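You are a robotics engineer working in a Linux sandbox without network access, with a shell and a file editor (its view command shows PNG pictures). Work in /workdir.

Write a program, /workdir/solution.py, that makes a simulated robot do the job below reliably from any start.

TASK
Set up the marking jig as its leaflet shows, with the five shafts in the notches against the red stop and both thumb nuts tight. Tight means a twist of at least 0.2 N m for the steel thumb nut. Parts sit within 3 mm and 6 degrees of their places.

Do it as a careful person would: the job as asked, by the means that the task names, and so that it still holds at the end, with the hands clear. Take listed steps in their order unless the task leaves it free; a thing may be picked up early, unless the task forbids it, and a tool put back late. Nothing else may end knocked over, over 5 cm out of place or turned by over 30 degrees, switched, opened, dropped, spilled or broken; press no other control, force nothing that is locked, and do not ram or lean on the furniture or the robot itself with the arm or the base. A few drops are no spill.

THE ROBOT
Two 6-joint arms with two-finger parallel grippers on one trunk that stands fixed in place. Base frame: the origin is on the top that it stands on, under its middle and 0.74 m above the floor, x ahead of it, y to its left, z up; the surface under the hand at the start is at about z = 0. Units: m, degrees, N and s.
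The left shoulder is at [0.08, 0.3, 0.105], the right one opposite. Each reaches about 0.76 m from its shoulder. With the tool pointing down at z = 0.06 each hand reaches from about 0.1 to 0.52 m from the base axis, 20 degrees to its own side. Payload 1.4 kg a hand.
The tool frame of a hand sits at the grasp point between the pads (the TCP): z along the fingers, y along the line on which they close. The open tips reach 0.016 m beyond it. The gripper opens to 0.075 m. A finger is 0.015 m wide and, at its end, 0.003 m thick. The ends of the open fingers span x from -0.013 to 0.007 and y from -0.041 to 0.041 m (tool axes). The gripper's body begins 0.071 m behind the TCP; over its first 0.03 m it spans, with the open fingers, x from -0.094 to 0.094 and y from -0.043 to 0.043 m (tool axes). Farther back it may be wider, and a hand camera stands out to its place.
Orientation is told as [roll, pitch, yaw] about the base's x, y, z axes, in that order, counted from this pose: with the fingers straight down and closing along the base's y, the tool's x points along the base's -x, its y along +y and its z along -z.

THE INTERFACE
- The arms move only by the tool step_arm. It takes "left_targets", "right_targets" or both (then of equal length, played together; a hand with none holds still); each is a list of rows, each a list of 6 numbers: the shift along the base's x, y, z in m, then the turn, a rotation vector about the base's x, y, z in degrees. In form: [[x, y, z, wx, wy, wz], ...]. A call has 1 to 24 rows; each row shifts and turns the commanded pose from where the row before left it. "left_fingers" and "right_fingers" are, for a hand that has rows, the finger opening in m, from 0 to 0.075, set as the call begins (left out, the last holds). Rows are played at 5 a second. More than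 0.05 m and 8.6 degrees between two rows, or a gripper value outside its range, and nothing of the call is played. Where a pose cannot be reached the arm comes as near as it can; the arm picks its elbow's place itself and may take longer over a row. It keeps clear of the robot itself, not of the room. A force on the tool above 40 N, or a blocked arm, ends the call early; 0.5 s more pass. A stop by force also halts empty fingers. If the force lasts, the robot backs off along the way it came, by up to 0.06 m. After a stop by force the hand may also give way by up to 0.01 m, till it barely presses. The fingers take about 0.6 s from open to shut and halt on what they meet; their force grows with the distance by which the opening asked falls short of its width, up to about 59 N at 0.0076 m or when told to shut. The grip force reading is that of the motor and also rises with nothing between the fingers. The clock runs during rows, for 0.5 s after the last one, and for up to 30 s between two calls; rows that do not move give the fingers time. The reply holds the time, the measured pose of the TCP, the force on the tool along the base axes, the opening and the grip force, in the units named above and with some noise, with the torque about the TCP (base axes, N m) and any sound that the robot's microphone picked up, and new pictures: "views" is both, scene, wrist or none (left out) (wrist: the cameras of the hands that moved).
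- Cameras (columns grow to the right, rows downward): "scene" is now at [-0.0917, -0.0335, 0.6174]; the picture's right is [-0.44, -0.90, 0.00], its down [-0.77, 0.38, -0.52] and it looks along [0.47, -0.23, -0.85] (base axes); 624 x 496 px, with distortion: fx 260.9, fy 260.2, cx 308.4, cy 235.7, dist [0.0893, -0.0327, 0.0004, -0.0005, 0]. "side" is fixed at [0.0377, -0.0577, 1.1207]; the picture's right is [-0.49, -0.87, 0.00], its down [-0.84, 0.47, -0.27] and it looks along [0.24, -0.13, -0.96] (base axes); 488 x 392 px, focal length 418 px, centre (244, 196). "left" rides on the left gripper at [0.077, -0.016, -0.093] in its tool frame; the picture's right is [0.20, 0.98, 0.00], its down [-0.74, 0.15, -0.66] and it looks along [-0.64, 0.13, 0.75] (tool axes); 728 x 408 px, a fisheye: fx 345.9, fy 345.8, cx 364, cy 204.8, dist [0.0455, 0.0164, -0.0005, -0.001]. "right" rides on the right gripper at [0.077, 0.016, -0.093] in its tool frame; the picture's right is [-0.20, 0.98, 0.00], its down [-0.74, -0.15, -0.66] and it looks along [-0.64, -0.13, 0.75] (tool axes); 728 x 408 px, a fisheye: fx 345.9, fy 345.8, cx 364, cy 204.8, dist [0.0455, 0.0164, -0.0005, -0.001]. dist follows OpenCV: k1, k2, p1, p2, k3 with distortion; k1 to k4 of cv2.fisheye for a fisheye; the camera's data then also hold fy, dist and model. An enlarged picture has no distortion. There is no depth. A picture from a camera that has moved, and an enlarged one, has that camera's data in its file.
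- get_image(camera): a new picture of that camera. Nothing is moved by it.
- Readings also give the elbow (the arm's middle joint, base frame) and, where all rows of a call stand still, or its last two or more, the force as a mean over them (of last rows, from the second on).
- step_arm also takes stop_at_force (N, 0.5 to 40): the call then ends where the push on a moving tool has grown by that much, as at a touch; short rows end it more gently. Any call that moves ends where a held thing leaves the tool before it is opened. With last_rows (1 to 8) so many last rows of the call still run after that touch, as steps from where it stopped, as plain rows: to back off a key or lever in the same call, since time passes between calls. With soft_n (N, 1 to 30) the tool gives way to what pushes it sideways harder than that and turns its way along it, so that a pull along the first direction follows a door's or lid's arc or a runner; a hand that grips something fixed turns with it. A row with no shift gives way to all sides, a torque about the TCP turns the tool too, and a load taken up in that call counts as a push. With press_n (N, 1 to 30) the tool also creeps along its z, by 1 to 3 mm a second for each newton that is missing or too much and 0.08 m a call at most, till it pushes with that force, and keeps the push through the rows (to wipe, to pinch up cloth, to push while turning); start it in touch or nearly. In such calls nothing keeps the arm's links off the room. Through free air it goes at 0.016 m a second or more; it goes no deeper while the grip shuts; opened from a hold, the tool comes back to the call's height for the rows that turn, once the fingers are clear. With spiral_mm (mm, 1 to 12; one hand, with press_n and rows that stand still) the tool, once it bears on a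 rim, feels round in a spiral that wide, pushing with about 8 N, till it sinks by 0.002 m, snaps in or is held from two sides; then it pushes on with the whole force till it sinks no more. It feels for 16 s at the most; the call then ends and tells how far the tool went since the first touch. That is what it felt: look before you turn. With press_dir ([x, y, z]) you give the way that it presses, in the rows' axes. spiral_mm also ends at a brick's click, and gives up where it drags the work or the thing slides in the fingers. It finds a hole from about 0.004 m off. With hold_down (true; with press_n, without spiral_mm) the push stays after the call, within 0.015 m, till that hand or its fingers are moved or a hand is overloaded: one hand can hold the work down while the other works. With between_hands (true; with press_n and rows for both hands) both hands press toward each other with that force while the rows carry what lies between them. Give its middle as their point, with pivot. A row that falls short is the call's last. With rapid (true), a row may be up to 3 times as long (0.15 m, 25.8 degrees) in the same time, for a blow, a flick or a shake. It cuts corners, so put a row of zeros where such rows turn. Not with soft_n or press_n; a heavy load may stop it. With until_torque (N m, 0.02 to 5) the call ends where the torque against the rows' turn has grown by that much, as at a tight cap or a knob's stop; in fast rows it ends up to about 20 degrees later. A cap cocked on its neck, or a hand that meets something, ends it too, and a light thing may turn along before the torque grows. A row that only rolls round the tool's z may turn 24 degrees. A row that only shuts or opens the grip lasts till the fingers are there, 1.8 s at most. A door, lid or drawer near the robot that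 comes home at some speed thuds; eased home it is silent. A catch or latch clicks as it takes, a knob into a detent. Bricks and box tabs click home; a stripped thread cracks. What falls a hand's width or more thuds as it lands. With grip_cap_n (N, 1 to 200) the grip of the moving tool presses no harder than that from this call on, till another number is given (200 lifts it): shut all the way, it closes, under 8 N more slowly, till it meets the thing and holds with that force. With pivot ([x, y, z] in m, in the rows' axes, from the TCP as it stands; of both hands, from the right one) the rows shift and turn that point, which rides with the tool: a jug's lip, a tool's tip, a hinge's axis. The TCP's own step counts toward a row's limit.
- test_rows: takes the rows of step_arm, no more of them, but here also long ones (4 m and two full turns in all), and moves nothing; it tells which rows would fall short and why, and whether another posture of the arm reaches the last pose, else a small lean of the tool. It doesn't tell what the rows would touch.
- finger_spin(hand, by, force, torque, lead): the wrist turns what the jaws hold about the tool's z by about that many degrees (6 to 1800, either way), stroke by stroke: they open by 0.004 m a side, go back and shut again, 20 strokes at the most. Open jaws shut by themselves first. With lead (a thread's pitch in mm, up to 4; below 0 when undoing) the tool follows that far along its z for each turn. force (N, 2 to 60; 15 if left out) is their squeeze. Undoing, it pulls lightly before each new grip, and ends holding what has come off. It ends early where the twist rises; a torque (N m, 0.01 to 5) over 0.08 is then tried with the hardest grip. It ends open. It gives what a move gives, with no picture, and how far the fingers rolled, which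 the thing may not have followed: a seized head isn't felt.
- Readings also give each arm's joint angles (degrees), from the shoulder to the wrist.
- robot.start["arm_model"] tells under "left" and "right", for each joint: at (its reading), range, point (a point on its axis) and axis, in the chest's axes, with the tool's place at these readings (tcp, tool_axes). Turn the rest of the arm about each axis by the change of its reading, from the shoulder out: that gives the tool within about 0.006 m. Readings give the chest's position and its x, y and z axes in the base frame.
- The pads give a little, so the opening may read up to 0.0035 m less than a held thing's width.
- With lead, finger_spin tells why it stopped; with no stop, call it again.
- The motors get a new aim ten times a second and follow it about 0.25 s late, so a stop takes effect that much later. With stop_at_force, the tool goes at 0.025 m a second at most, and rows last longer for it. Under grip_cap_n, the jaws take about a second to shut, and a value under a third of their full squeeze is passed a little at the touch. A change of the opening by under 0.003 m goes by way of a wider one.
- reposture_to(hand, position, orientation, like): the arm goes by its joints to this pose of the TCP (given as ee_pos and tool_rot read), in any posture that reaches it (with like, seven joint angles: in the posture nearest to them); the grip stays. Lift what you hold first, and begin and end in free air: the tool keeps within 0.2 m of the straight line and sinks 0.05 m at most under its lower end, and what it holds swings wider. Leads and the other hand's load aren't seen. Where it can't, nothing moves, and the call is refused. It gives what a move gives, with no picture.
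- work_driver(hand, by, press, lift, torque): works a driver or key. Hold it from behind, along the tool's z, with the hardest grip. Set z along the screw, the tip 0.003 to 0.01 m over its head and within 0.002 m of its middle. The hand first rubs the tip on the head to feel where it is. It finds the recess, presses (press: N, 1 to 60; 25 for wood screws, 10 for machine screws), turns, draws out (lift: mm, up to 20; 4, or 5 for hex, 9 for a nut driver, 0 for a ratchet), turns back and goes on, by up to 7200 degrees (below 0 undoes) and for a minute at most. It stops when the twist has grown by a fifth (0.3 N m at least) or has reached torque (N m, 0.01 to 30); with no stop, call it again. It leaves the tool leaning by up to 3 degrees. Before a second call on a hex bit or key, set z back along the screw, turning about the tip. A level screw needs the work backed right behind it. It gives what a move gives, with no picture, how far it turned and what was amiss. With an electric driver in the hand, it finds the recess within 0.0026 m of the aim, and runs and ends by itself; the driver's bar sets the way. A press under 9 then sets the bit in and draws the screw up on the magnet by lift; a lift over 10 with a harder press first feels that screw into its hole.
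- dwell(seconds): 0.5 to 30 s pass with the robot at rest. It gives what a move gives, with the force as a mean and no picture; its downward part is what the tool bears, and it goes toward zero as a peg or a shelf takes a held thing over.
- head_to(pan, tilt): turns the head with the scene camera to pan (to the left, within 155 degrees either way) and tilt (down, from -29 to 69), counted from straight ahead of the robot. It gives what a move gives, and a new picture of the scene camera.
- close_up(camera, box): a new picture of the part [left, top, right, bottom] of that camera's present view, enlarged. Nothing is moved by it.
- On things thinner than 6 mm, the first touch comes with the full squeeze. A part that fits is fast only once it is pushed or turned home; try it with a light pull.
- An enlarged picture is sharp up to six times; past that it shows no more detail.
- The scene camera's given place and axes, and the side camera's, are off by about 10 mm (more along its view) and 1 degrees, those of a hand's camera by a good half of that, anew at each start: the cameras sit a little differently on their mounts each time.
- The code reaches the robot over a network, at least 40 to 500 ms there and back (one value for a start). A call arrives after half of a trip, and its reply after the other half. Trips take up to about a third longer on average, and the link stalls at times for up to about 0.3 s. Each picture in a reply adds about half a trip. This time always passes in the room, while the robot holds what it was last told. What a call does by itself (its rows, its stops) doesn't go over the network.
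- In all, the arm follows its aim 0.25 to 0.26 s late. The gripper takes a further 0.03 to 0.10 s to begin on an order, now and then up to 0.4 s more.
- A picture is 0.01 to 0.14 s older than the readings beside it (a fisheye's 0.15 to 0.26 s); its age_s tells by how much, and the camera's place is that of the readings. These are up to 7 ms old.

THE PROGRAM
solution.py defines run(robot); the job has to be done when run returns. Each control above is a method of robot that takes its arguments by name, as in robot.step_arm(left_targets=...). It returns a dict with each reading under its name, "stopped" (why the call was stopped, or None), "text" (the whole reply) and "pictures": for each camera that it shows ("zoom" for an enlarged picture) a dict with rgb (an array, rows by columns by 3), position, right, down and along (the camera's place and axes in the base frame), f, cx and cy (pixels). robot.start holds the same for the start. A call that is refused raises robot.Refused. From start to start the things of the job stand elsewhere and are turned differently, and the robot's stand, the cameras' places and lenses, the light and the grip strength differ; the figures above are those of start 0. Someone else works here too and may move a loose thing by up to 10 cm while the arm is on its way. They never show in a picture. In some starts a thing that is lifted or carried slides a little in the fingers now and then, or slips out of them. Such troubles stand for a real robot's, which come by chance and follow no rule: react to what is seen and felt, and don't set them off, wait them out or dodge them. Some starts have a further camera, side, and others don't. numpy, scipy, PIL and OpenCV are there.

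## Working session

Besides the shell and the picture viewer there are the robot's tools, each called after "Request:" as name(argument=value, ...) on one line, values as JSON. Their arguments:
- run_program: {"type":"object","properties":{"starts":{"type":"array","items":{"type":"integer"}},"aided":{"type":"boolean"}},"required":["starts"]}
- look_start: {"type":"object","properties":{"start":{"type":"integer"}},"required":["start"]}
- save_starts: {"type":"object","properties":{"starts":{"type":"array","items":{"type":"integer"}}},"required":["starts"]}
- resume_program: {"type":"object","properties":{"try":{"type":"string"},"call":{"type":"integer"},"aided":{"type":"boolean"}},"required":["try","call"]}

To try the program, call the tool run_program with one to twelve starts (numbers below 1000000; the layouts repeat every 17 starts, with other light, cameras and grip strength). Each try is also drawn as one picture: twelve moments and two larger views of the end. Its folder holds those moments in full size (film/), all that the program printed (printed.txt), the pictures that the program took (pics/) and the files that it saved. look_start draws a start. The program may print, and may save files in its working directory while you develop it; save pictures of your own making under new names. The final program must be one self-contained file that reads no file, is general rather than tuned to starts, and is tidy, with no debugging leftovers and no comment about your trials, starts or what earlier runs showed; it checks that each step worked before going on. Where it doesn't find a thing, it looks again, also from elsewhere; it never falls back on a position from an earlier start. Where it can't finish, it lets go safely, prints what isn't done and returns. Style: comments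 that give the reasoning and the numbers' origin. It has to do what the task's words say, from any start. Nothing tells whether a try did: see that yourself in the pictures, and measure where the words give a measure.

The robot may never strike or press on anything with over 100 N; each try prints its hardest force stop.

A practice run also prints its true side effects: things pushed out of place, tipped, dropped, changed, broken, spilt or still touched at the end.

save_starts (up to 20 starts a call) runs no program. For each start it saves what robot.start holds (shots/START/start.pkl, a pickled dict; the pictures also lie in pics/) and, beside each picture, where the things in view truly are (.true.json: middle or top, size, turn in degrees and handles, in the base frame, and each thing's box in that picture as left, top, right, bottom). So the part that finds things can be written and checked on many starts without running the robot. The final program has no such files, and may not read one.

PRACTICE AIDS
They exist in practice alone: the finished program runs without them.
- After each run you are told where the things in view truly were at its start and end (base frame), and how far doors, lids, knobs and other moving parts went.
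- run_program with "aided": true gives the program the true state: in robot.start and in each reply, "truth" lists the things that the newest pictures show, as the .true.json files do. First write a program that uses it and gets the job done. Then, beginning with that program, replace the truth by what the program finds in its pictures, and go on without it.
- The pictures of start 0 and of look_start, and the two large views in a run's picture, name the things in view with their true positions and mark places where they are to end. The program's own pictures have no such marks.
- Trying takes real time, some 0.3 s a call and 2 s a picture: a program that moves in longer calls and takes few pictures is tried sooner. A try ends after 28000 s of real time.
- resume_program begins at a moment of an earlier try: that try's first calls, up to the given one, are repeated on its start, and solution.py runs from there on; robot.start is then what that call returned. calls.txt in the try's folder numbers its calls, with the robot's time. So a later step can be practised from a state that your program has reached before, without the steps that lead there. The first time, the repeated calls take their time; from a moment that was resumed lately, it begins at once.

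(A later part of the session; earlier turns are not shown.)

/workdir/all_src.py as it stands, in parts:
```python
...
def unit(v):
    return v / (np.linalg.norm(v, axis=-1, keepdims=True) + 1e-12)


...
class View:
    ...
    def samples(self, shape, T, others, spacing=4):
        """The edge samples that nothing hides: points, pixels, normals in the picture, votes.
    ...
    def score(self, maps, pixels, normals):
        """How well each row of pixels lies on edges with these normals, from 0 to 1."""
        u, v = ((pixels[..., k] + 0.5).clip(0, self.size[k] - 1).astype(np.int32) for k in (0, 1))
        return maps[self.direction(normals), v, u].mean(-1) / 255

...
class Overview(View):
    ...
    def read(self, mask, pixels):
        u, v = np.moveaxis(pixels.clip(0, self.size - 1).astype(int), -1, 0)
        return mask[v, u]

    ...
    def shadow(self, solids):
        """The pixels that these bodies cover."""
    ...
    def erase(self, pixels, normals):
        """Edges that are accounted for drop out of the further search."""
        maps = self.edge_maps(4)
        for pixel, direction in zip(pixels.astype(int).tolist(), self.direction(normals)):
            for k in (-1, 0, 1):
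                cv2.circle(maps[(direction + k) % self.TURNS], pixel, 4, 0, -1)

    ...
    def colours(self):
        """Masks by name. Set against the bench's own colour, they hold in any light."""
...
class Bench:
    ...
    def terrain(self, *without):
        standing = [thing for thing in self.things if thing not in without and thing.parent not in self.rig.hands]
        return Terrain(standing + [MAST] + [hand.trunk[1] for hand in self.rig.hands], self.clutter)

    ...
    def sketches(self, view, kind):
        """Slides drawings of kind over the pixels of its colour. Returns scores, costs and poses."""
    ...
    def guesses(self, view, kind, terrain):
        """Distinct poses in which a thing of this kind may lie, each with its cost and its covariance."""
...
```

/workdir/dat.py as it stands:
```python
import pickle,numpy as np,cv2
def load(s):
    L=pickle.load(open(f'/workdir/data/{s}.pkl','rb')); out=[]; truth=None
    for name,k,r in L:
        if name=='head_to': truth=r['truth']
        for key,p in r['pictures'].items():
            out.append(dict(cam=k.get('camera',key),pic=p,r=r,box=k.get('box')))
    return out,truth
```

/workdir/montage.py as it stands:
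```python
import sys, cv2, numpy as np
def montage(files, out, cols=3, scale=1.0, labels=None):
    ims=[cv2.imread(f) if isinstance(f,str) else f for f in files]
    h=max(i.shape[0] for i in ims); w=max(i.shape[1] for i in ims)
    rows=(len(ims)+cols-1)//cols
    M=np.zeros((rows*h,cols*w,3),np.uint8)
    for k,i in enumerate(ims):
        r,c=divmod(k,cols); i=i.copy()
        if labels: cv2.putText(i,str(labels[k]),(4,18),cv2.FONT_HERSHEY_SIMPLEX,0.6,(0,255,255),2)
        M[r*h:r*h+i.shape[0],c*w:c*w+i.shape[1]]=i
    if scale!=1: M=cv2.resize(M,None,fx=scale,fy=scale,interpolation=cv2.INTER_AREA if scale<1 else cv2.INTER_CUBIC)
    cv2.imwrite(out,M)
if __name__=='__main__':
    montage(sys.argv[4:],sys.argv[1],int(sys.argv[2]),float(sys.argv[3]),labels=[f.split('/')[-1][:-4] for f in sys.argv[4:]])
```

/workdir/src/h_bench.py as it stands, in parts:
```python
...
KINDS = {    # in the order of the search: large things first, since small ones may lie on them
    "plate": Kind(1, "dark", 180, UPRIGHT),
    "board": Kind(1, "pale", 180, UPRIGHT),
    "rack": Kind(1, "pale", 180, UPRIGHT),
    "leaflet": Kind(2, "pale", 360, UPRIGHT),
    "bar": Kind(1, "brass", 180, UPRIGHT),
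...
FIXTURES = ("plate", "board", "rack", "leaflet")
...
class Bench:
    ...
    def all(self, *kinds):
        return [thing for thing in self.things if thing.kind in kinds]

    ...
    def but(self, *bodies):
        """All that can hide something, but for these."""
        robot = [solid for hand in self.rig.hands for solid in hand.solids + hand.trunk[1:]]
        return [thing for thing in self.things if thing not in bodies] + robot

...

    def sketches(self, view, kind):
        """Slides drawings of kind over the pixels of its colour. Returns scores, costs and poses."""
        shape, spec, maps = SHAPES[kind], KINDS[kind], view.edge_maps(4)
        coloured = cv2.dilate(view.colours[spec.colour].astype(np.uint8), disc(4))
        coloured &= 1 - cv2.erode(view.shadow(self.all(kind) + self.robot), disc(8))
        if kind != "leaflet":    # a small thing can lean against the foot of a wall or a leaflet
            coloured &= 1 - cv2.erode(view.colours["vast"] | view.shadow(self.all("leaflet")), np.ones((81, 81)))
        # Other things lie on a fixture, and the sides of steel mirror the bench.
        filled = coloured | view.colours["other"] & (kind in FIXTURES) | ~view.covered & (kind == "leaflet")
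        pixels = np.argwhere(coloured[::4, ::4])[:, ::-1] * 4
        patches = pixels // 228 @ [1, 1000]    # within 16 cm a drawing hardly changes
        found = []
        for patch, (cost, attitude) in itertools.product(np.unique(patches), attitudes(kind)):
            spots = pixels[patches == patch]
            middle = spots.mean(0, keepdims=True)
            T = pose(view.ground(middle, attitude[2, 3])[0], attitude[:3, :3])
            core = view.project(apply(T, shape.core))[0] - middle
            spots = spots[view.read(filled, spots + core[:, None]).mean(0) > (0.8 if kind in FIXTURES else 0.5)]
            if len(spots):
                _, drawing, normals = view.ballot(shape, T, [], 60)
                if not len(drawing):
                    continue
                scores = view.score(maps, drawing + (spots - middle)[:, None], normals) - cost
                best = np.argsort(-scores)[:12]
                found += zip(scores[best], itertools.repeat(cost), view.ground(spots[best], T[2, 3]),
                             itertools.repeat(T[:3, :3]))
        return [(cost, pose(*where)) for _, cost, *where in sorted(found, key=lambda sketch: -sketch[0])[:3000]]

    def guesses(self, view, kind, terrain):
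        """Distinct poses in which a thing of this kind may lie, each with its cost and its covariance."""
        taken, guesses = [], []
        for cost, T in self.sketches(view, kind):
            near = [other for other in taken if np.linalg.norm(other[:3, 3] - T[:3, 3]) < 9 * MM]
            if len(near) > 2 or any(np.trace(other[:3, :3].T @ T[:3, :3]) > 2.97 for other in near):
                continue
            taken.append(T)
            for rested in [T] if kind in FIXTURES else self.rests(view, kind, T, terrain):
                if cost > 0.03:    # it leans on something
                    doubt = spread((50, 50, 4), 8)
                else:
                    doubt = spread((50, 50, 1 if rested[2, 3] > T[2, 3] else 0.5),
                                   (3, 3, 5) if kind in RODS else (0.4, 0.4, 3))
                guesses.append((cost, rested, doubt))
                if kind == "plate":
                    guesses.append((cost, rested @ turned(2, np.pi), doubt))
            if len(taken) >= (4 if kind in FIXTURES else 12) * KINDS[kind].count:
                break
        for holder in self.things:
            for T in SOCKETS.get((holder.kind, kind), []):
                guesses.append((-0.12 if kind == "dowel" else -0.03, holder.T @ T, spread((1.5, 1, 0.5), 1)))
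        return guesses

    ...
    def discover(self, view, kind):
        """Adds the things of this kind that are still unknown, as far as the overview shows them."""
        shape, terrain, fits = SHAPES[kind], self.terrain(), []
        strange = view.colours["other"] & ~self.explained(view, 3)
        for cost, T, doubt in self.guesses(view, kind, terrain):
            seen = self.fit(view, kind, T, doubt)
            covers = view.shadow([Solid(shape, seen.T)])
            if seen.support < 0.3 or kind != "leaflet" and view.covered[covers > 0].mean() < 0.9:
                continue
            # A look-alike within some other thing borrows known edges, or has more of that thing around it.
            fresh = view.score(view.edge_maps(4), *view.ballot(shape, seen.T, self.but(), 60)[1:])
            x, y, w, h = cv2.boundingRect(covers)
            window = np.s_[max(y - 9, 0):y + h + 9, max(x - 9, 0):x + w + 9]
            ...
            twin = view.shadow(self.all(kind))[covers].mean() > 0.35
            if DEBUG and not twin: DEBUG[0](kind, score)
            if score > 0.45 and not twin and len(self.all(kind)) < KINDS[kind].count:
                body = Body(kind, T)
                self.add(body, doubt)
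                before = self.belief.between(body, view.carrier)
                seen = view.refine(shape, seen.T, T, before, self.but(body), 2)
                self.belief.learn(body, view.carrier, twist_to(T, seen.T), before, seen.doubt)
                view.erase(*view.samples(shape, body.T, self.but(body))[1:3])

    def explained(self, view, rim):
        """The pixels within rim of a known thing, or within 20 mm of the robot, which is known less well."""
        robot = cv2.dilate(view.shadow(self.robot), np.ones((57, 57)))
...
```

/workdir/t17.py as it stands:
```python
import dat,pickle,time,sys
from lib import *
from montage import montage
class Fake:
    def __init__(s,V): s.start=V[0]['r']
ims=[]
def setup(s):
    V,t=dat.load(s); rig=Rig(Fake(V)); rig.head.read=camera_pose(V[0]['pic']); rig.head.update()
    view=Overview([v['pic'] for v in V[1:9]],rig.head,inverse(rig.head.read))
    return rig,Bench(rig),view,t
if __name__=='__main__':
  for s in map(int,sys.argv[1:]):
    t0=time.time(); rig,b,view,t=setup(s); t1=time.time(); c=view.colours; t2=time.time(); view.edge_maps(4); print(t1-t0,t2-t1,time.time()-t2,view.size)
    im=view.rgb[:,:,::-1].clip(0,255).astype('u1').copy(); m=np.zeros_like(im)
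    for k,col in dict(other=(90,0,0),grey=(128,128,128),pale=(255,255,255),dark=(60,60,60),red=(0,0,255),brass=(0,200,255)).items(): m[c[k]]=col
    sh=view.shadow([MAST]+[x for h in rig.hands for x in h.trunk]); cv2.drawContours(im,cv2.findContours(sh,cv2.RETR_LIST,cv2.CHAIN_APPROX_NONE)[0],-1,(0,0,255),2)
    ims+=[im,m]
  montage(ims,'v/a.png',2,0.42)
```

View /workdir/v/a.png

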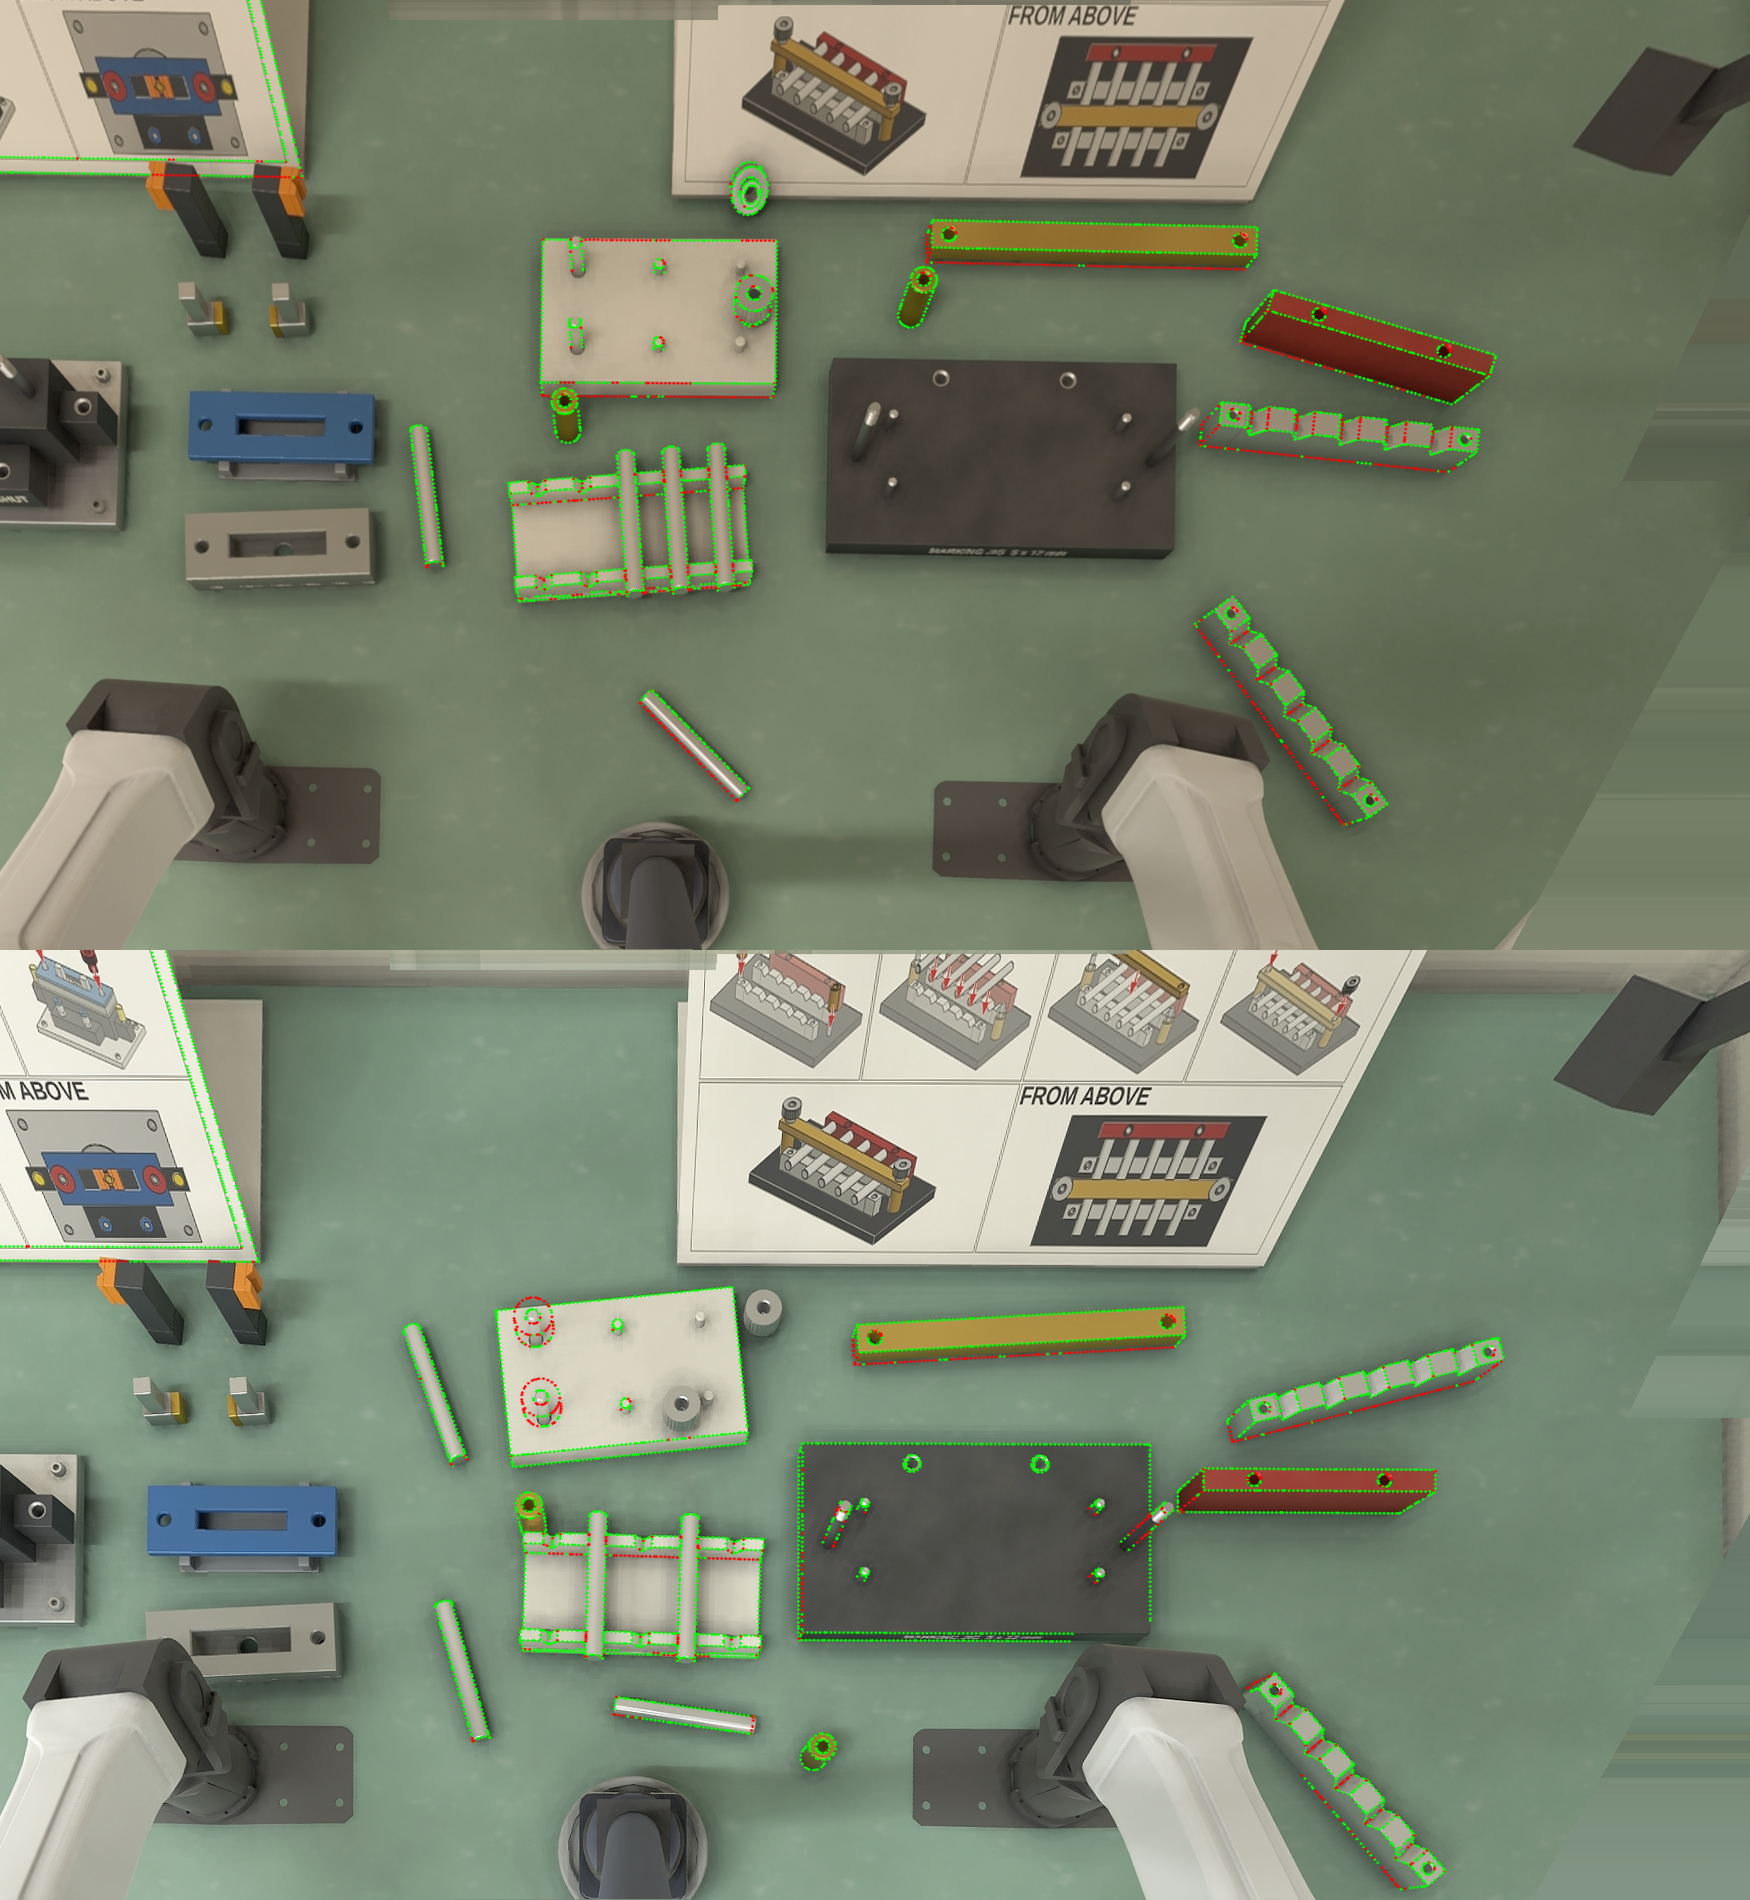

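```bash
cd /workdir; cat > t20.py <<'E'
from t17 import *
ims=[]
for s in (5,13):
    rig,b,view,t=setup(s)
    for h in rig.hands: print(h.name,h.T[:3,3],np.degrees(h.q))
    print(view.T[:3,3])
    im=view.rgb[:,:,::-1].clip(0,255).astype('u1').copy()
    sh=view.shadow(b.robot); im[sh>0]=im[sh>0]//2+np.array([0,0,120],'u1')
    im[view.colours['vast']>0,0]=255
    ims.append(im)
montage(ims,'v/a.png',2,0.35)
E
OMP_NUM_THREADS=1 python t20.py
```

```text
left [0.25 0.3  0.51] [  1.82 -54.46 102.77  21.58  -2.23   1.11]
right [ 0.25 -0.3   0.51] [ -2.73 -53.76 102.13  21.23   1.59  -0.25]
[-0.09  0.    0.62]
left [0.25 0.3  0.51] [ -1.66 -54.45 102.73  22.01   1.83  -0.73]
right [ 0.25 -0.3   0.51] [ -2.26 -53.99 101.91  22.07   1.85  -0.64]
[-0.09 -0.    0.62]
```

View /workdir/v/a.png

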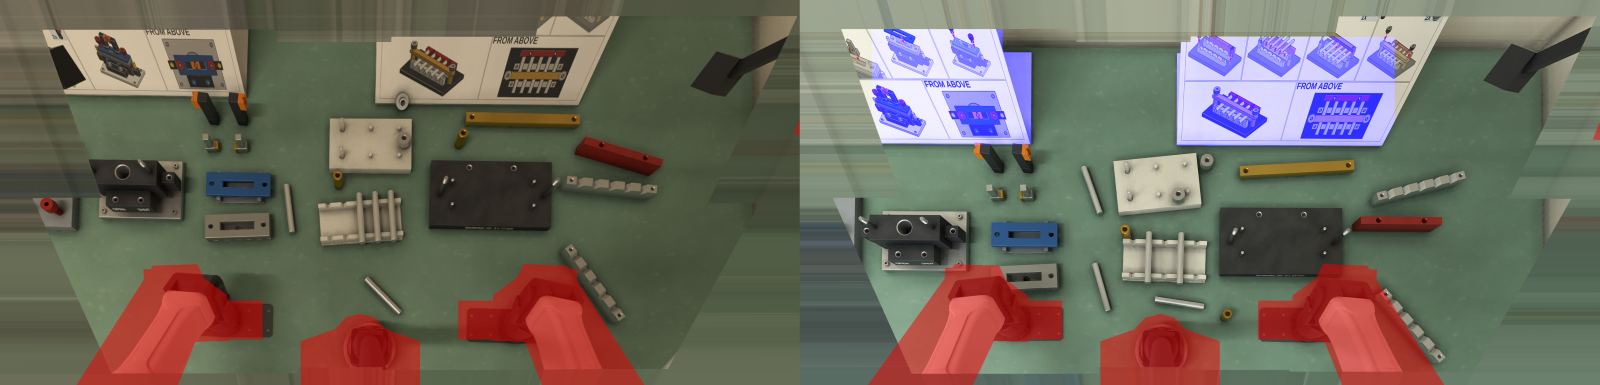

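```bash
cd /workdir; cat > t20.py <<'E'
from t17 import *
rig,b,view,t=setup(5)
print([ (x['centre'],x['yaw']) for x in t if x['name']=='jig plate'])
sk=b.sketches(view,'plate'); print(len(sk)); 
for c,T in sk[:10]: print(T[:3,3]*1e3,T[:2,0])
for c,T,d in b.guesses(view,'plate',b.terrain()):
    s=b.fit(view,'plate',T,d); print(T[:3,3]*1e3,s.T[:3,3]*1e3,s.support,s.count)
m=np.zeros(view.covered.shape+(3,),'u1')
for k,col in dict(other=(90,0,0),steel=(128,128,128),pale=(255,255,255),dark=(60,60,60),red=(0,0,255),brass=(0,200,255)).items(): m[view.colours[k]]=col
montage([m],'v/a.png',1,0.4)
E
OMP_NUM_THREADS=1 python t20.py
```

```text
[([0.325, -0.24, 0.033], -90.0)]
3000
[ 582.4 -355.2    0. ] [-0.85  0.52]
[ 582.4 -349.6    0. ] [-0.88  0.47]
[ 585.2 -349.6    0. ] [-0.88  0.47]
[ 585.2 -355.2    0. ] [-0.85  0.52]
[ 588.  -352.4    0. ] [-0.88  0.47]
[ 585.2 -352.4    0. ] [-0.88  0.47]
[ 582.4 -352.4    0. ] [-0.87  0.5 ]
[ 585.2 -352.4    0. ] [-0.87  0.5 ]
[ 551.6 -201.2    0. ] [0.16 0.99]
[ 579.6 -355.2    0. ] [-0.85  0.52]
[ 582.4 -355.2    0. ] [ 582.59 -354.84   -2.98] 0.36392912576060304 416
[ 582.4 -355.2    0. ] [ 612.21 -363.07  -14.67] 0.26772800485320114 381
[ 551.6 -201.2    0. ] [ 550.86 -205.51    0.77] 0.2893672306570817 513
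[ 551.6 -201.2    0. ] [ 522.78 -200.73   28.89] 0.29646942730494463 497
[565.6 350.4   0. ] [590.53 359.22 -23.13] 0.2780507428685908 575
[565.6 350.4   0. ] [558.14 353.86  10.41] 0.31099722669008234 533
[565.6 378.4   0. ] [566.73 376.83  -3.31] 0.3059919392959711 565
[565.6 378.4   0. ] [567.97 375.65  -5.17] 0.2991305862356967 587
```

View /workdir/v/a.png

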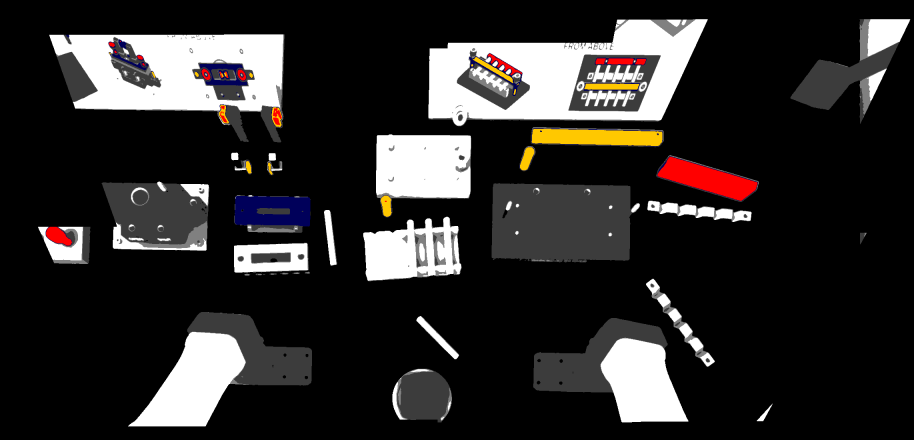

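```bash
cd /workdir; python - <<'E'
p='src/h_bench.py'; s=open(p).read()
s=s.replace("""                scores = view.score(maps, drawing + (spots - middle)[:, None], normals) - cost
""","""                scores = view.score(maps, drawing + (spots - middle)[:, None], normals) - cost
                if kind in FIXTURES:    # print is full of edges too, but has no bare bench around it
                    corners = cv2.convexHull((drawing - middle).astype(np.float32))[:, 0]
                    halo = spots + (corners + 14 * unit(corners))[:, None]
                    scores -= 0.4 * view.read(view.colours["other"], halo).mean(0)
""")
s=s.replace("""        taken, guesses = [], []
        for cost, T in self.sketches(view, kind):
            near = [other for other in taken if np.linalg.norm(other[:3, 3] - T[:3, 3]) < 9 * MM]
""","""        taken, guesses, apart = [], [], (25 if kind in FIXTURES else 9) * MM
        for cost, T in self.sketches(view, kind):
            near = [other for other in taken if np.linalg.norm(other[:3, 3] - T[:3, 3]) < apart]
""")
s=s.replace("(4 if kind in FIXTURES else 12) * KINDS[kind].count","(6 if kind in FIXTURES else 12) * KINDS[kind].count")
open(p,'w').write(s)
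E
(OMP_NUM_THREADS=1 timeout 570 python t18.py 5 13 0 1 2 3 4 6 7 > o1.txt 2>&1 &) ; sleep 2; OMP_NUM_THREADS=1 timeout 560 python t18.py 8 9 10 11 12 14 15 16 > o2.txt 2>&1; sleep 5; cat o1.txt o2.txt
```

```text
8 [9, 12, 18, 21, 21, 22, 32, 38, 38, 45, 46] plate[.77][] board[.89][.43] rack[.52][] leaflet[.91 .85][] bar[.78][] stop[.85][] rail[.84 .61][] shaft[.83 .81 .8 .79 .77][.54] sleeve[.95 .94][.39] nut[.83 .77][.6] dowel[.89 .84][.54]
    rail [ 399. -673.   11.] [30.31 11.01  0.17] 1 0
9 [6, 9, 16, 20, 20, 21, 33, 41, 42, 54, 56] plate[.81][] board[.87][.38] rack[.72][] leaflet[.96][] bar[.81][] stop[.86][] rail[.86 .84][] shaft[.89 .82 .81 .74 .71][.45] sleeve[.93 .91][.32] nut[.82 .75][.51] dowel[.94 .87][.46]
10 [9, 15, 25, 29, 30, 30, 50, 61, 62, 76, 79] plate[.83][] board[.85][.3] rack[.65][.23] leaflet[.95 .28][.27] bar[.8][] stop[.88][] rail[.83 .8][-.01] shaft[.89 .84 .82 .8 .77][.53] sleeve[.96 .95][.45] nut[.84 .83][.52] dowel[.93 .9][.46]
11 [9, 13, 20, 23, 23, 24, 39, 48, 49, 62, 64] plate[.83][] board[.86][.4] rack[.63][] leaflet[.94 .81][] bar[.8][] stop[.88][] rail[.85 .82][] shaft[.82 .81 .77 .76 .71][.57] sleeve[.94 .92][.43] nut[.87 .81][.54] dowel[.84 .8][.73]
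12 [8, 12, 19, 23, 24, 25, 38, 47, 47, 59, 61] plate[.82][] board[.86][.35] rack[.66][] leaflet[.96][] bar[.85][] stop[.87][] rail[.88 .88][] shaft[.89 .85 .82 .79 .76][.4] sleeve[.94 .94][] nut[.88 .84][.52] dowel[.94 .92][.51]
    shaft [204. 460.   6.] [-0.28 -0.45 -0.03] 1 97
14 [7, 13, 20, 23, 24, 25, 37, 45, 45, 56, 57] plate[.84][] board[.84][.39] rack[.65][] leaflet[.95 .8][] bar[.76][] stop[.84][] rail[.81 .8][] shaft[.8 .78 .75 .73 .69][.54] sleeve[.95 .94][.47] nut[.86 .62][.53] dowel[.86 .83][.48]
    nut [398.  23.  12.] [ 3.49 -0.96  1.01] 90 65
15 [6, 8, 12, 14, 15, 15, 24, 31, 32, 41, 43] plate[.81][] board[.86][] rack[.6][] leaflet[.93 .76][] bar[.81][] stop[.88][] rail[.81 .79][.14] shaft[.82 .8 .79 .78 .77][.51] sleeve[.96 .94][.42] nut[.85 .84][.51] dowel[.79 .76][.58]
16 [6, 10, 17, 22, 22, 23, 37, 47, 48, 58, 60] plate[.83][] board[.85][] rack[.58][] leaflet[.94][] bar[.82][] stop[.84][] rail[.9 .87][] shaft[.85 .79 .77 .74 .73][.45] sleeve[.93 .64][] nut[.9 .79][.54] dowel[.94 .88][.54]
```

```bash
cd /workdir; sleep 45; cat o1.txt
```

```text
5 [7, 10, 19, 23, 24, 25, 39, 46, 46, 56, 57] plate[.81][] board[.88][.41] rack[.64][] leaflet[.86 .42][.3] bar[.76][] stop[.86][.03] rail[.81 .76][.09] shaft[.87 .8 .79 .79 .67][.54] sleeve[.94 .93][.45] nut[.8 .59][.45] dowel[.9 .83][.6]
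    nut [512. -56.  15.] [ 5.   -0.45 -5.19] 122 122
13 [7, 11, 20, 25, 25, 26, 42, 52, 54, 66, 68] plate[.79][.36] board[.91][.42] rack[.7][] leaflet[.86 .28][.27] bar[.82][] stop[.82][] rail[.88 .81][.22] shaft[.91 .89 .84 .82 .69][.59] sleeve[.94 .9][.44] nut[.47 .47][.38] dowel[.42 .39][.37]
    ('dowel', 'MISSING')
    ('dowel', 'MISSING')
    shaft [132. 122.   6.] [ 0.22 -0.61 -0.01] 3 44
    nut [308.  -32.   23.5] [ 4.18 96.16 -0.3 ] 0 0
    nut [385.  -90.    9.5] [-16.53 159.96  13.7 ] 0 0
0 [9, 12, 18, 21, 22, 23, 32, 38, 39, 48, 49] plate[.84][] board[.85][.36] rack[.72][.34] leaflet[.95 .84][] bar[.82][] stop[.85][] rail[.82 .81][.3] shaft[.89 .88 .81 .8 .79][.53] sleeve[.95 .95][.48] nut[.88 .83][.58] dowel[.94 .89][.48]
1 [7, 11, 19, 22, 23, 23, 33, 40, 40, 52, 54] plate[.74][] board[.83][.31] rack[.64][] leaflet[.92][] bar[.86][] stop[.87][] rail[.87 .83][.38] shaft[.78 .74 .7 .67 .67][.41] sleeve[.94 .91][.33] nut[.87 .78][.49] dowel[.91 .86][.48]
2 [9, 13, 22, 25, 26, 27, 42, 52, 53, 64, 66] plate[.83][] board[.87][.35] rack[.64][] leaflet[.95 .5][] bar[.78][] stop[.83][] rail[.87 .85][] shaft[.87 .81 .8 .77 .75][.53] sleeve[.93 .89][.43] nut[.86 .84][.52] dowel[.81 .79][.58]
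3 [7, 11, 20, 25, 25, 26, 41, 50, 50, 61, 63] plate[.81][] board[.84][.29] rack[.65][] leaflet[.93][] bar[.84][] stop[.86][] rail[.82 .8][] shaft[.84 .74 .74 .73 .67][.46] sleeve[.92 .86][.21] nut[.81 .81][.52] dowel[.95 .88][.5]
4 [6, 10, 18, 22, 23, 24, 35, 44, 46, 57, 58] plate[.81][] board[.79][.45] rack[.66][.26] leaflet[.93 .36][.32] bar[.85][] stop[.85][] rail[.88 .85][] shaft[.88 .78 .76 .7 .69][.49] sleeve[.94 .8][] nut[.85 .74][.53] dowel[.94 .87][.58]
6 [8, 12, 19, 22, 23, 24, 35, 43, 44, 53, 54] plate[.85][.2] board[.81][.32] rack[.64][] leaflet[.9 .8][] bar[.84][] stop[.86][] rail[.88 .82][] shaft[.82 .81 .78 .74 .71][.57] sleeve[.91 .89][.46] nut[.84 .83][.51] dowel[.88 .86][.48]
    sleeve [456.   92.   29.5] [ 12.05   2.18 -14.02] 2 0
    shaft [284. 258.   9.] [-1.88 -0.65  1.49] 3 24
7 [7, 10, 17, 20, 20, 20, 29, 35, 36, 44, 45] plate[.82][.1] board[.85][.39] rack[.72][.26] leaflet[.93 .84][] bar[.77][] stop[.81][] rail[.8 .79][.19] shaft[.91 .88 .81 .79 .74][.56] sleeve[.94 .94][.44] nut[.86 .82][.56] dowel[.91 .83][.45]
```

```bash
cd /workdir; OMP_NUM_THREADS=1 K="nut dowel" timeout 500 python t18.py 13 2>&1 | tail -34; python - <<'E'
import pickle,numpy as np
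np.set_printoptions(suppress=True,precision=3)
L,_=pickle.load(open('/workdir/data/b13.pkl','rb'))
for k,T in L: print(k,T[:3,3]*1e3,T[:3,2])
E
```

```text
    nut [308.  -32.   23.5] [ 4.18 96.16 -0.3 ] 0 0
    nut [385.  -90.    9.5] [-16.53 159.96  13.7 ] 0 0
nut [311.56  59.93  23.26] [-0.01 -0.    1.  ] [ 0.47  0.32  0.57  0.   -0.03  1.18] 75
nut [367.48  65.37  23.33] [-0. -0.  1.] [ 0.47  0.35  0.53  0.   -0.03  1.28] 73
nut [ 626.71 -225.45   13.  ] [-0.19 -0.98 -0.  ] [0.38 0.61 0.89 0.7  0.36 0.08] 73
nut [ 625.93 -242.93   13.08] [-0.62 -0.78  0.04] [0.38 0.62 0.92 0.74 0.39 0.73] 85
nut [ 621.61 -331.97   13.13] [-0.36 -0.93  0.01] [0.28 0.53 0.88 0.82 0.43 0.83] 69
nut [ 622.49 -334.84   12.93] [-0.63 -0.78  0.05] [0.28 0.51 0.89 0.8  0.42 1.01] 89
nut [ 621.74 -248.88   13.  ] [0.52 0.86 0.01] [0.26 0.5  0.86 0.79 0.42 0.3 ] 81
nut [ 617.84 -338.35   13.04] [0.5  0.86 0.04] [0.25 0.47 0.92 0.86 0.45 0.91] 67
nut [ 622.15 -227.26   11.61] [0.51 0.64 0.58] [0.23 0.46 0.86 0.82 0.43 1.23] 86
nut [ 618.03 -236.83   11.63] [0.45 0.68 0.58] [0.21 0.47 0.87 0.88 0.46 0.64] 92
nut [ 613.62 -347.27   13.03] [0.59 0.81 0.01] [0.2  0.49 0.89 0.94 0.49 0.74] 89
nut [ 615.36 -341.5    12.99] [-0.44 -0.9  -0.03] [0.2  0.53 0.92 1.   0.53 0.52] 67
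nut [ 626.59 -352.46   11.44] [0.29 0.78 0.56] [0.17 0.45 0.75 0.83 0.43 0.44] 92
nut [ 614.74 -355.94   13.2 ] [0.56 0.83 0.04] [0.15 0.51 0.8  0.97 0.5  0.81] 88
nut [ 611.21 -347.41   13.06] [0.77 0.64 0.01] [0.14 0.44 0.89 0.99 0.52 0.71] 103
nut [ 615.14 -355.61   13.04] [-0.43 -0.9  -0.08] [0.12 0.47 0.79 1.   0.51 1.62] 86
dowel [308.81  59.77  20.68] [0. 0. 1.] [ 0.42  0.7   0.08  0.   -0.03  0.33] 15
dowel [364.26  65.33  20.58] [0. 0. 1.] [ 0.39  0.67  0.1   0.   -0.01  0.17] 10
dowel [ 635.52 -255.34    3.96] [-0.84  0.54  0.04] [0.37 0.64 0.94 0.79 0.41 1.29] 40
dowel [ 635.1  -221.96    3.98] [-0.96  0.28  0.03] [0.35 0.62 0.89 0.77 0.4  0.77] 35
dowel [ 621.31 -354.93    4.06] [-0.73  0.68 -0.03] [0.34 0.76 0.97 1.   0.52 0.68] 45
dowel [ 631.91 -259.56    3.97] [-0.68  0.74 -0.01] [0.3  0.65 0.88 0.89 0.46 1.19] 46
dowel [ 627.48 -340.98    3.98] [-0.9   0.43  0.01] [0.29 0.61 0.92 0.91 0.48 0.42] 42
dowel [ 612.69 -470.1     4.03] [0.59 0.81 0.01] [0.29 0.68 0.94 1.   0.52 0.31] 40
dowel [ 626.6  -346.94    4.06] [-0.7   0.71 -0.03] [0.24 0.57 0.95 1.   0.52 1.04] 43
dowel [ 628.65 -352.59    4.09] [-0.56  0.82 -0.05] [0.24 0.62 0.88 1.   0.51 0.92] 45
dowel [ 605.64 -480.14    3.86] [0.58 0.81 0.  ] [0.23 0.57 0.93 1.   0.52 0.28] 43
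dowel [ 629.8  -256.06    4.07] [-0.62  0.79 -0.01] [0.22 0.63 0.81 0.97 0.5  0.7 ] 45
dowel [ 627.24 -340.37    4.01] [-0.53  0.85 -0.  ] [0.18 0.55 0.88 1.   0.53 0.5 ] 42
dowel [ 622.84 -361.93    4.17] [-0.59  0.8  -0.09] [0.18 0.62 0.79 1.   0.52 1.84] 45
dowel [ 615.69 -351.03   17.02] [ 0.02 -0.    1.  ] [0.1  0.45 0.7  0.93 0.47 0.43] 51
dowel [ 617.48 -362.04   17.01] [0.05 0.05 1.  ] [0.01 0.44 0.6  1.   0.5  1.33] 50
plate [ 222.304 -244.013    0.565] [0.001 0.002 1.   ]
board [341.953   4.717  -0.43 ] [ 0.001 -0.     1.   ]
rack [185.227  -9.125   0.115] [-0.002 -0.001  1.   ]
leaflet [431.239 476.079  -0.038] [-0.001 -0.     1.   ]
bar [ 372.39  -277.955    5.854] [ 0.002 -0.004  1.   ]
stop [ 255.776 -474.963   13.755] [-0.004 -0.004  1.   ]
rail [ 329.193 -520.149   11.017] [ 0.005 -0.     1.   ]
rail [  50.519 -499.249   11.054] [-0.008  0.001  1.   ]
shaft [329.715 137.758   5.972] [0.941 0.338 0.026]
shaft [131.48  118.298   5.989] [0.963 0.265 0.056]
shaft [184.077 -41.14   20.106] [ 0.999 -0.03   0.034]
shaft [185.947  22.853  20.154] [ 0.999 -0.031  0.029]
shaft [100.476 -38.78    6.004] [ 0.144  0.989 -0.005]
sleeve [  71.642 -131.862   15.483] [-0.012  0.001  1.   ]
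sleeve [237.687  68.289  15.475] [-0.016 -0.004  1.   ]
nut [310.464  59.956  23.196] [-0.006  0.     1.   ]
nut [366.387  65.265  23.202] [-0.005 -0.002  1.   ]
```

```bash
cd /workdir; python - <<'E'
p='src/h_bench.py'; s=open(p).read()
s=s.replace("""                scores = view.score(maps, drawing + (spots - middle)[:, None], normals) - cost
                if kind in FIXTURES:    # print is full of edges too, but has no bare bench around it
                    corners = cv2.convexHull((drawing - middle).astype(np.float32))[:, 0]
                    halo = spots + (corners + 14 * unit(corners))[:, None]
                    scores -= 0.4 * view.read(view.colours["other"], halo).mean(0)
""","""                scores = view.score(maps, drawing + (spots - middle)[:, None], normals) - cost
                # Print is full of edges too, but has no bare bench around it.
                corners = cv2.convexHull((drawing - middle).astype(np.float32))[:, 0]
                scores -= 0.4 * view.read(strange, spots + (corners + 14 * unit(corners))[:, None]).mean(0)
""")
s=s.replace("def sketches(self, view, kind):","def sketches(self, view, kind, strange):")
s=s.replace("def guesses(self, view, kind, terrain):","def guesses(self, view, kind, terrain, strange):")
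s=s.replace("self.sketches(view, kind):","self.sketches(view, kind, strange):")
s=s.replace("self.guesses(view, kind, terrain):","self.guesses(view, kind, terrain, strange):")
s=s.replace("""                view.erase(*view.samples(shape, body.T, self.but(body))[1:3])
""","""                view.erase(*view.samples(shape, body.T, self.but(body))[1:3])
        if known < len(self.all(kind)) < KINDS[kind].count:    # those just found may have crowded out the rest
            self.discover(view, kind)
""")
s=s.replace("shape, terrain, fits = SHAPES[kind], self.terrain(), []","shape, terrain, known, fits = SHAPES[kind], self.terrain(), len(self.all(kind)), []")
open(p,'w').write(s)
E
(OMP_NUM_THREADS=1 timeout 1500 python t18.py 13 5 0 1 2 3 4 6 7 > o1.txt 2>&1 &) ; sleep 2; (OMP_NUM_THREADS=1 timeout 1500 python t18.py 8 9 10 11 12 14 15 16 > o2.txt 2>&1 &); echo
```

```text
(no output)
```

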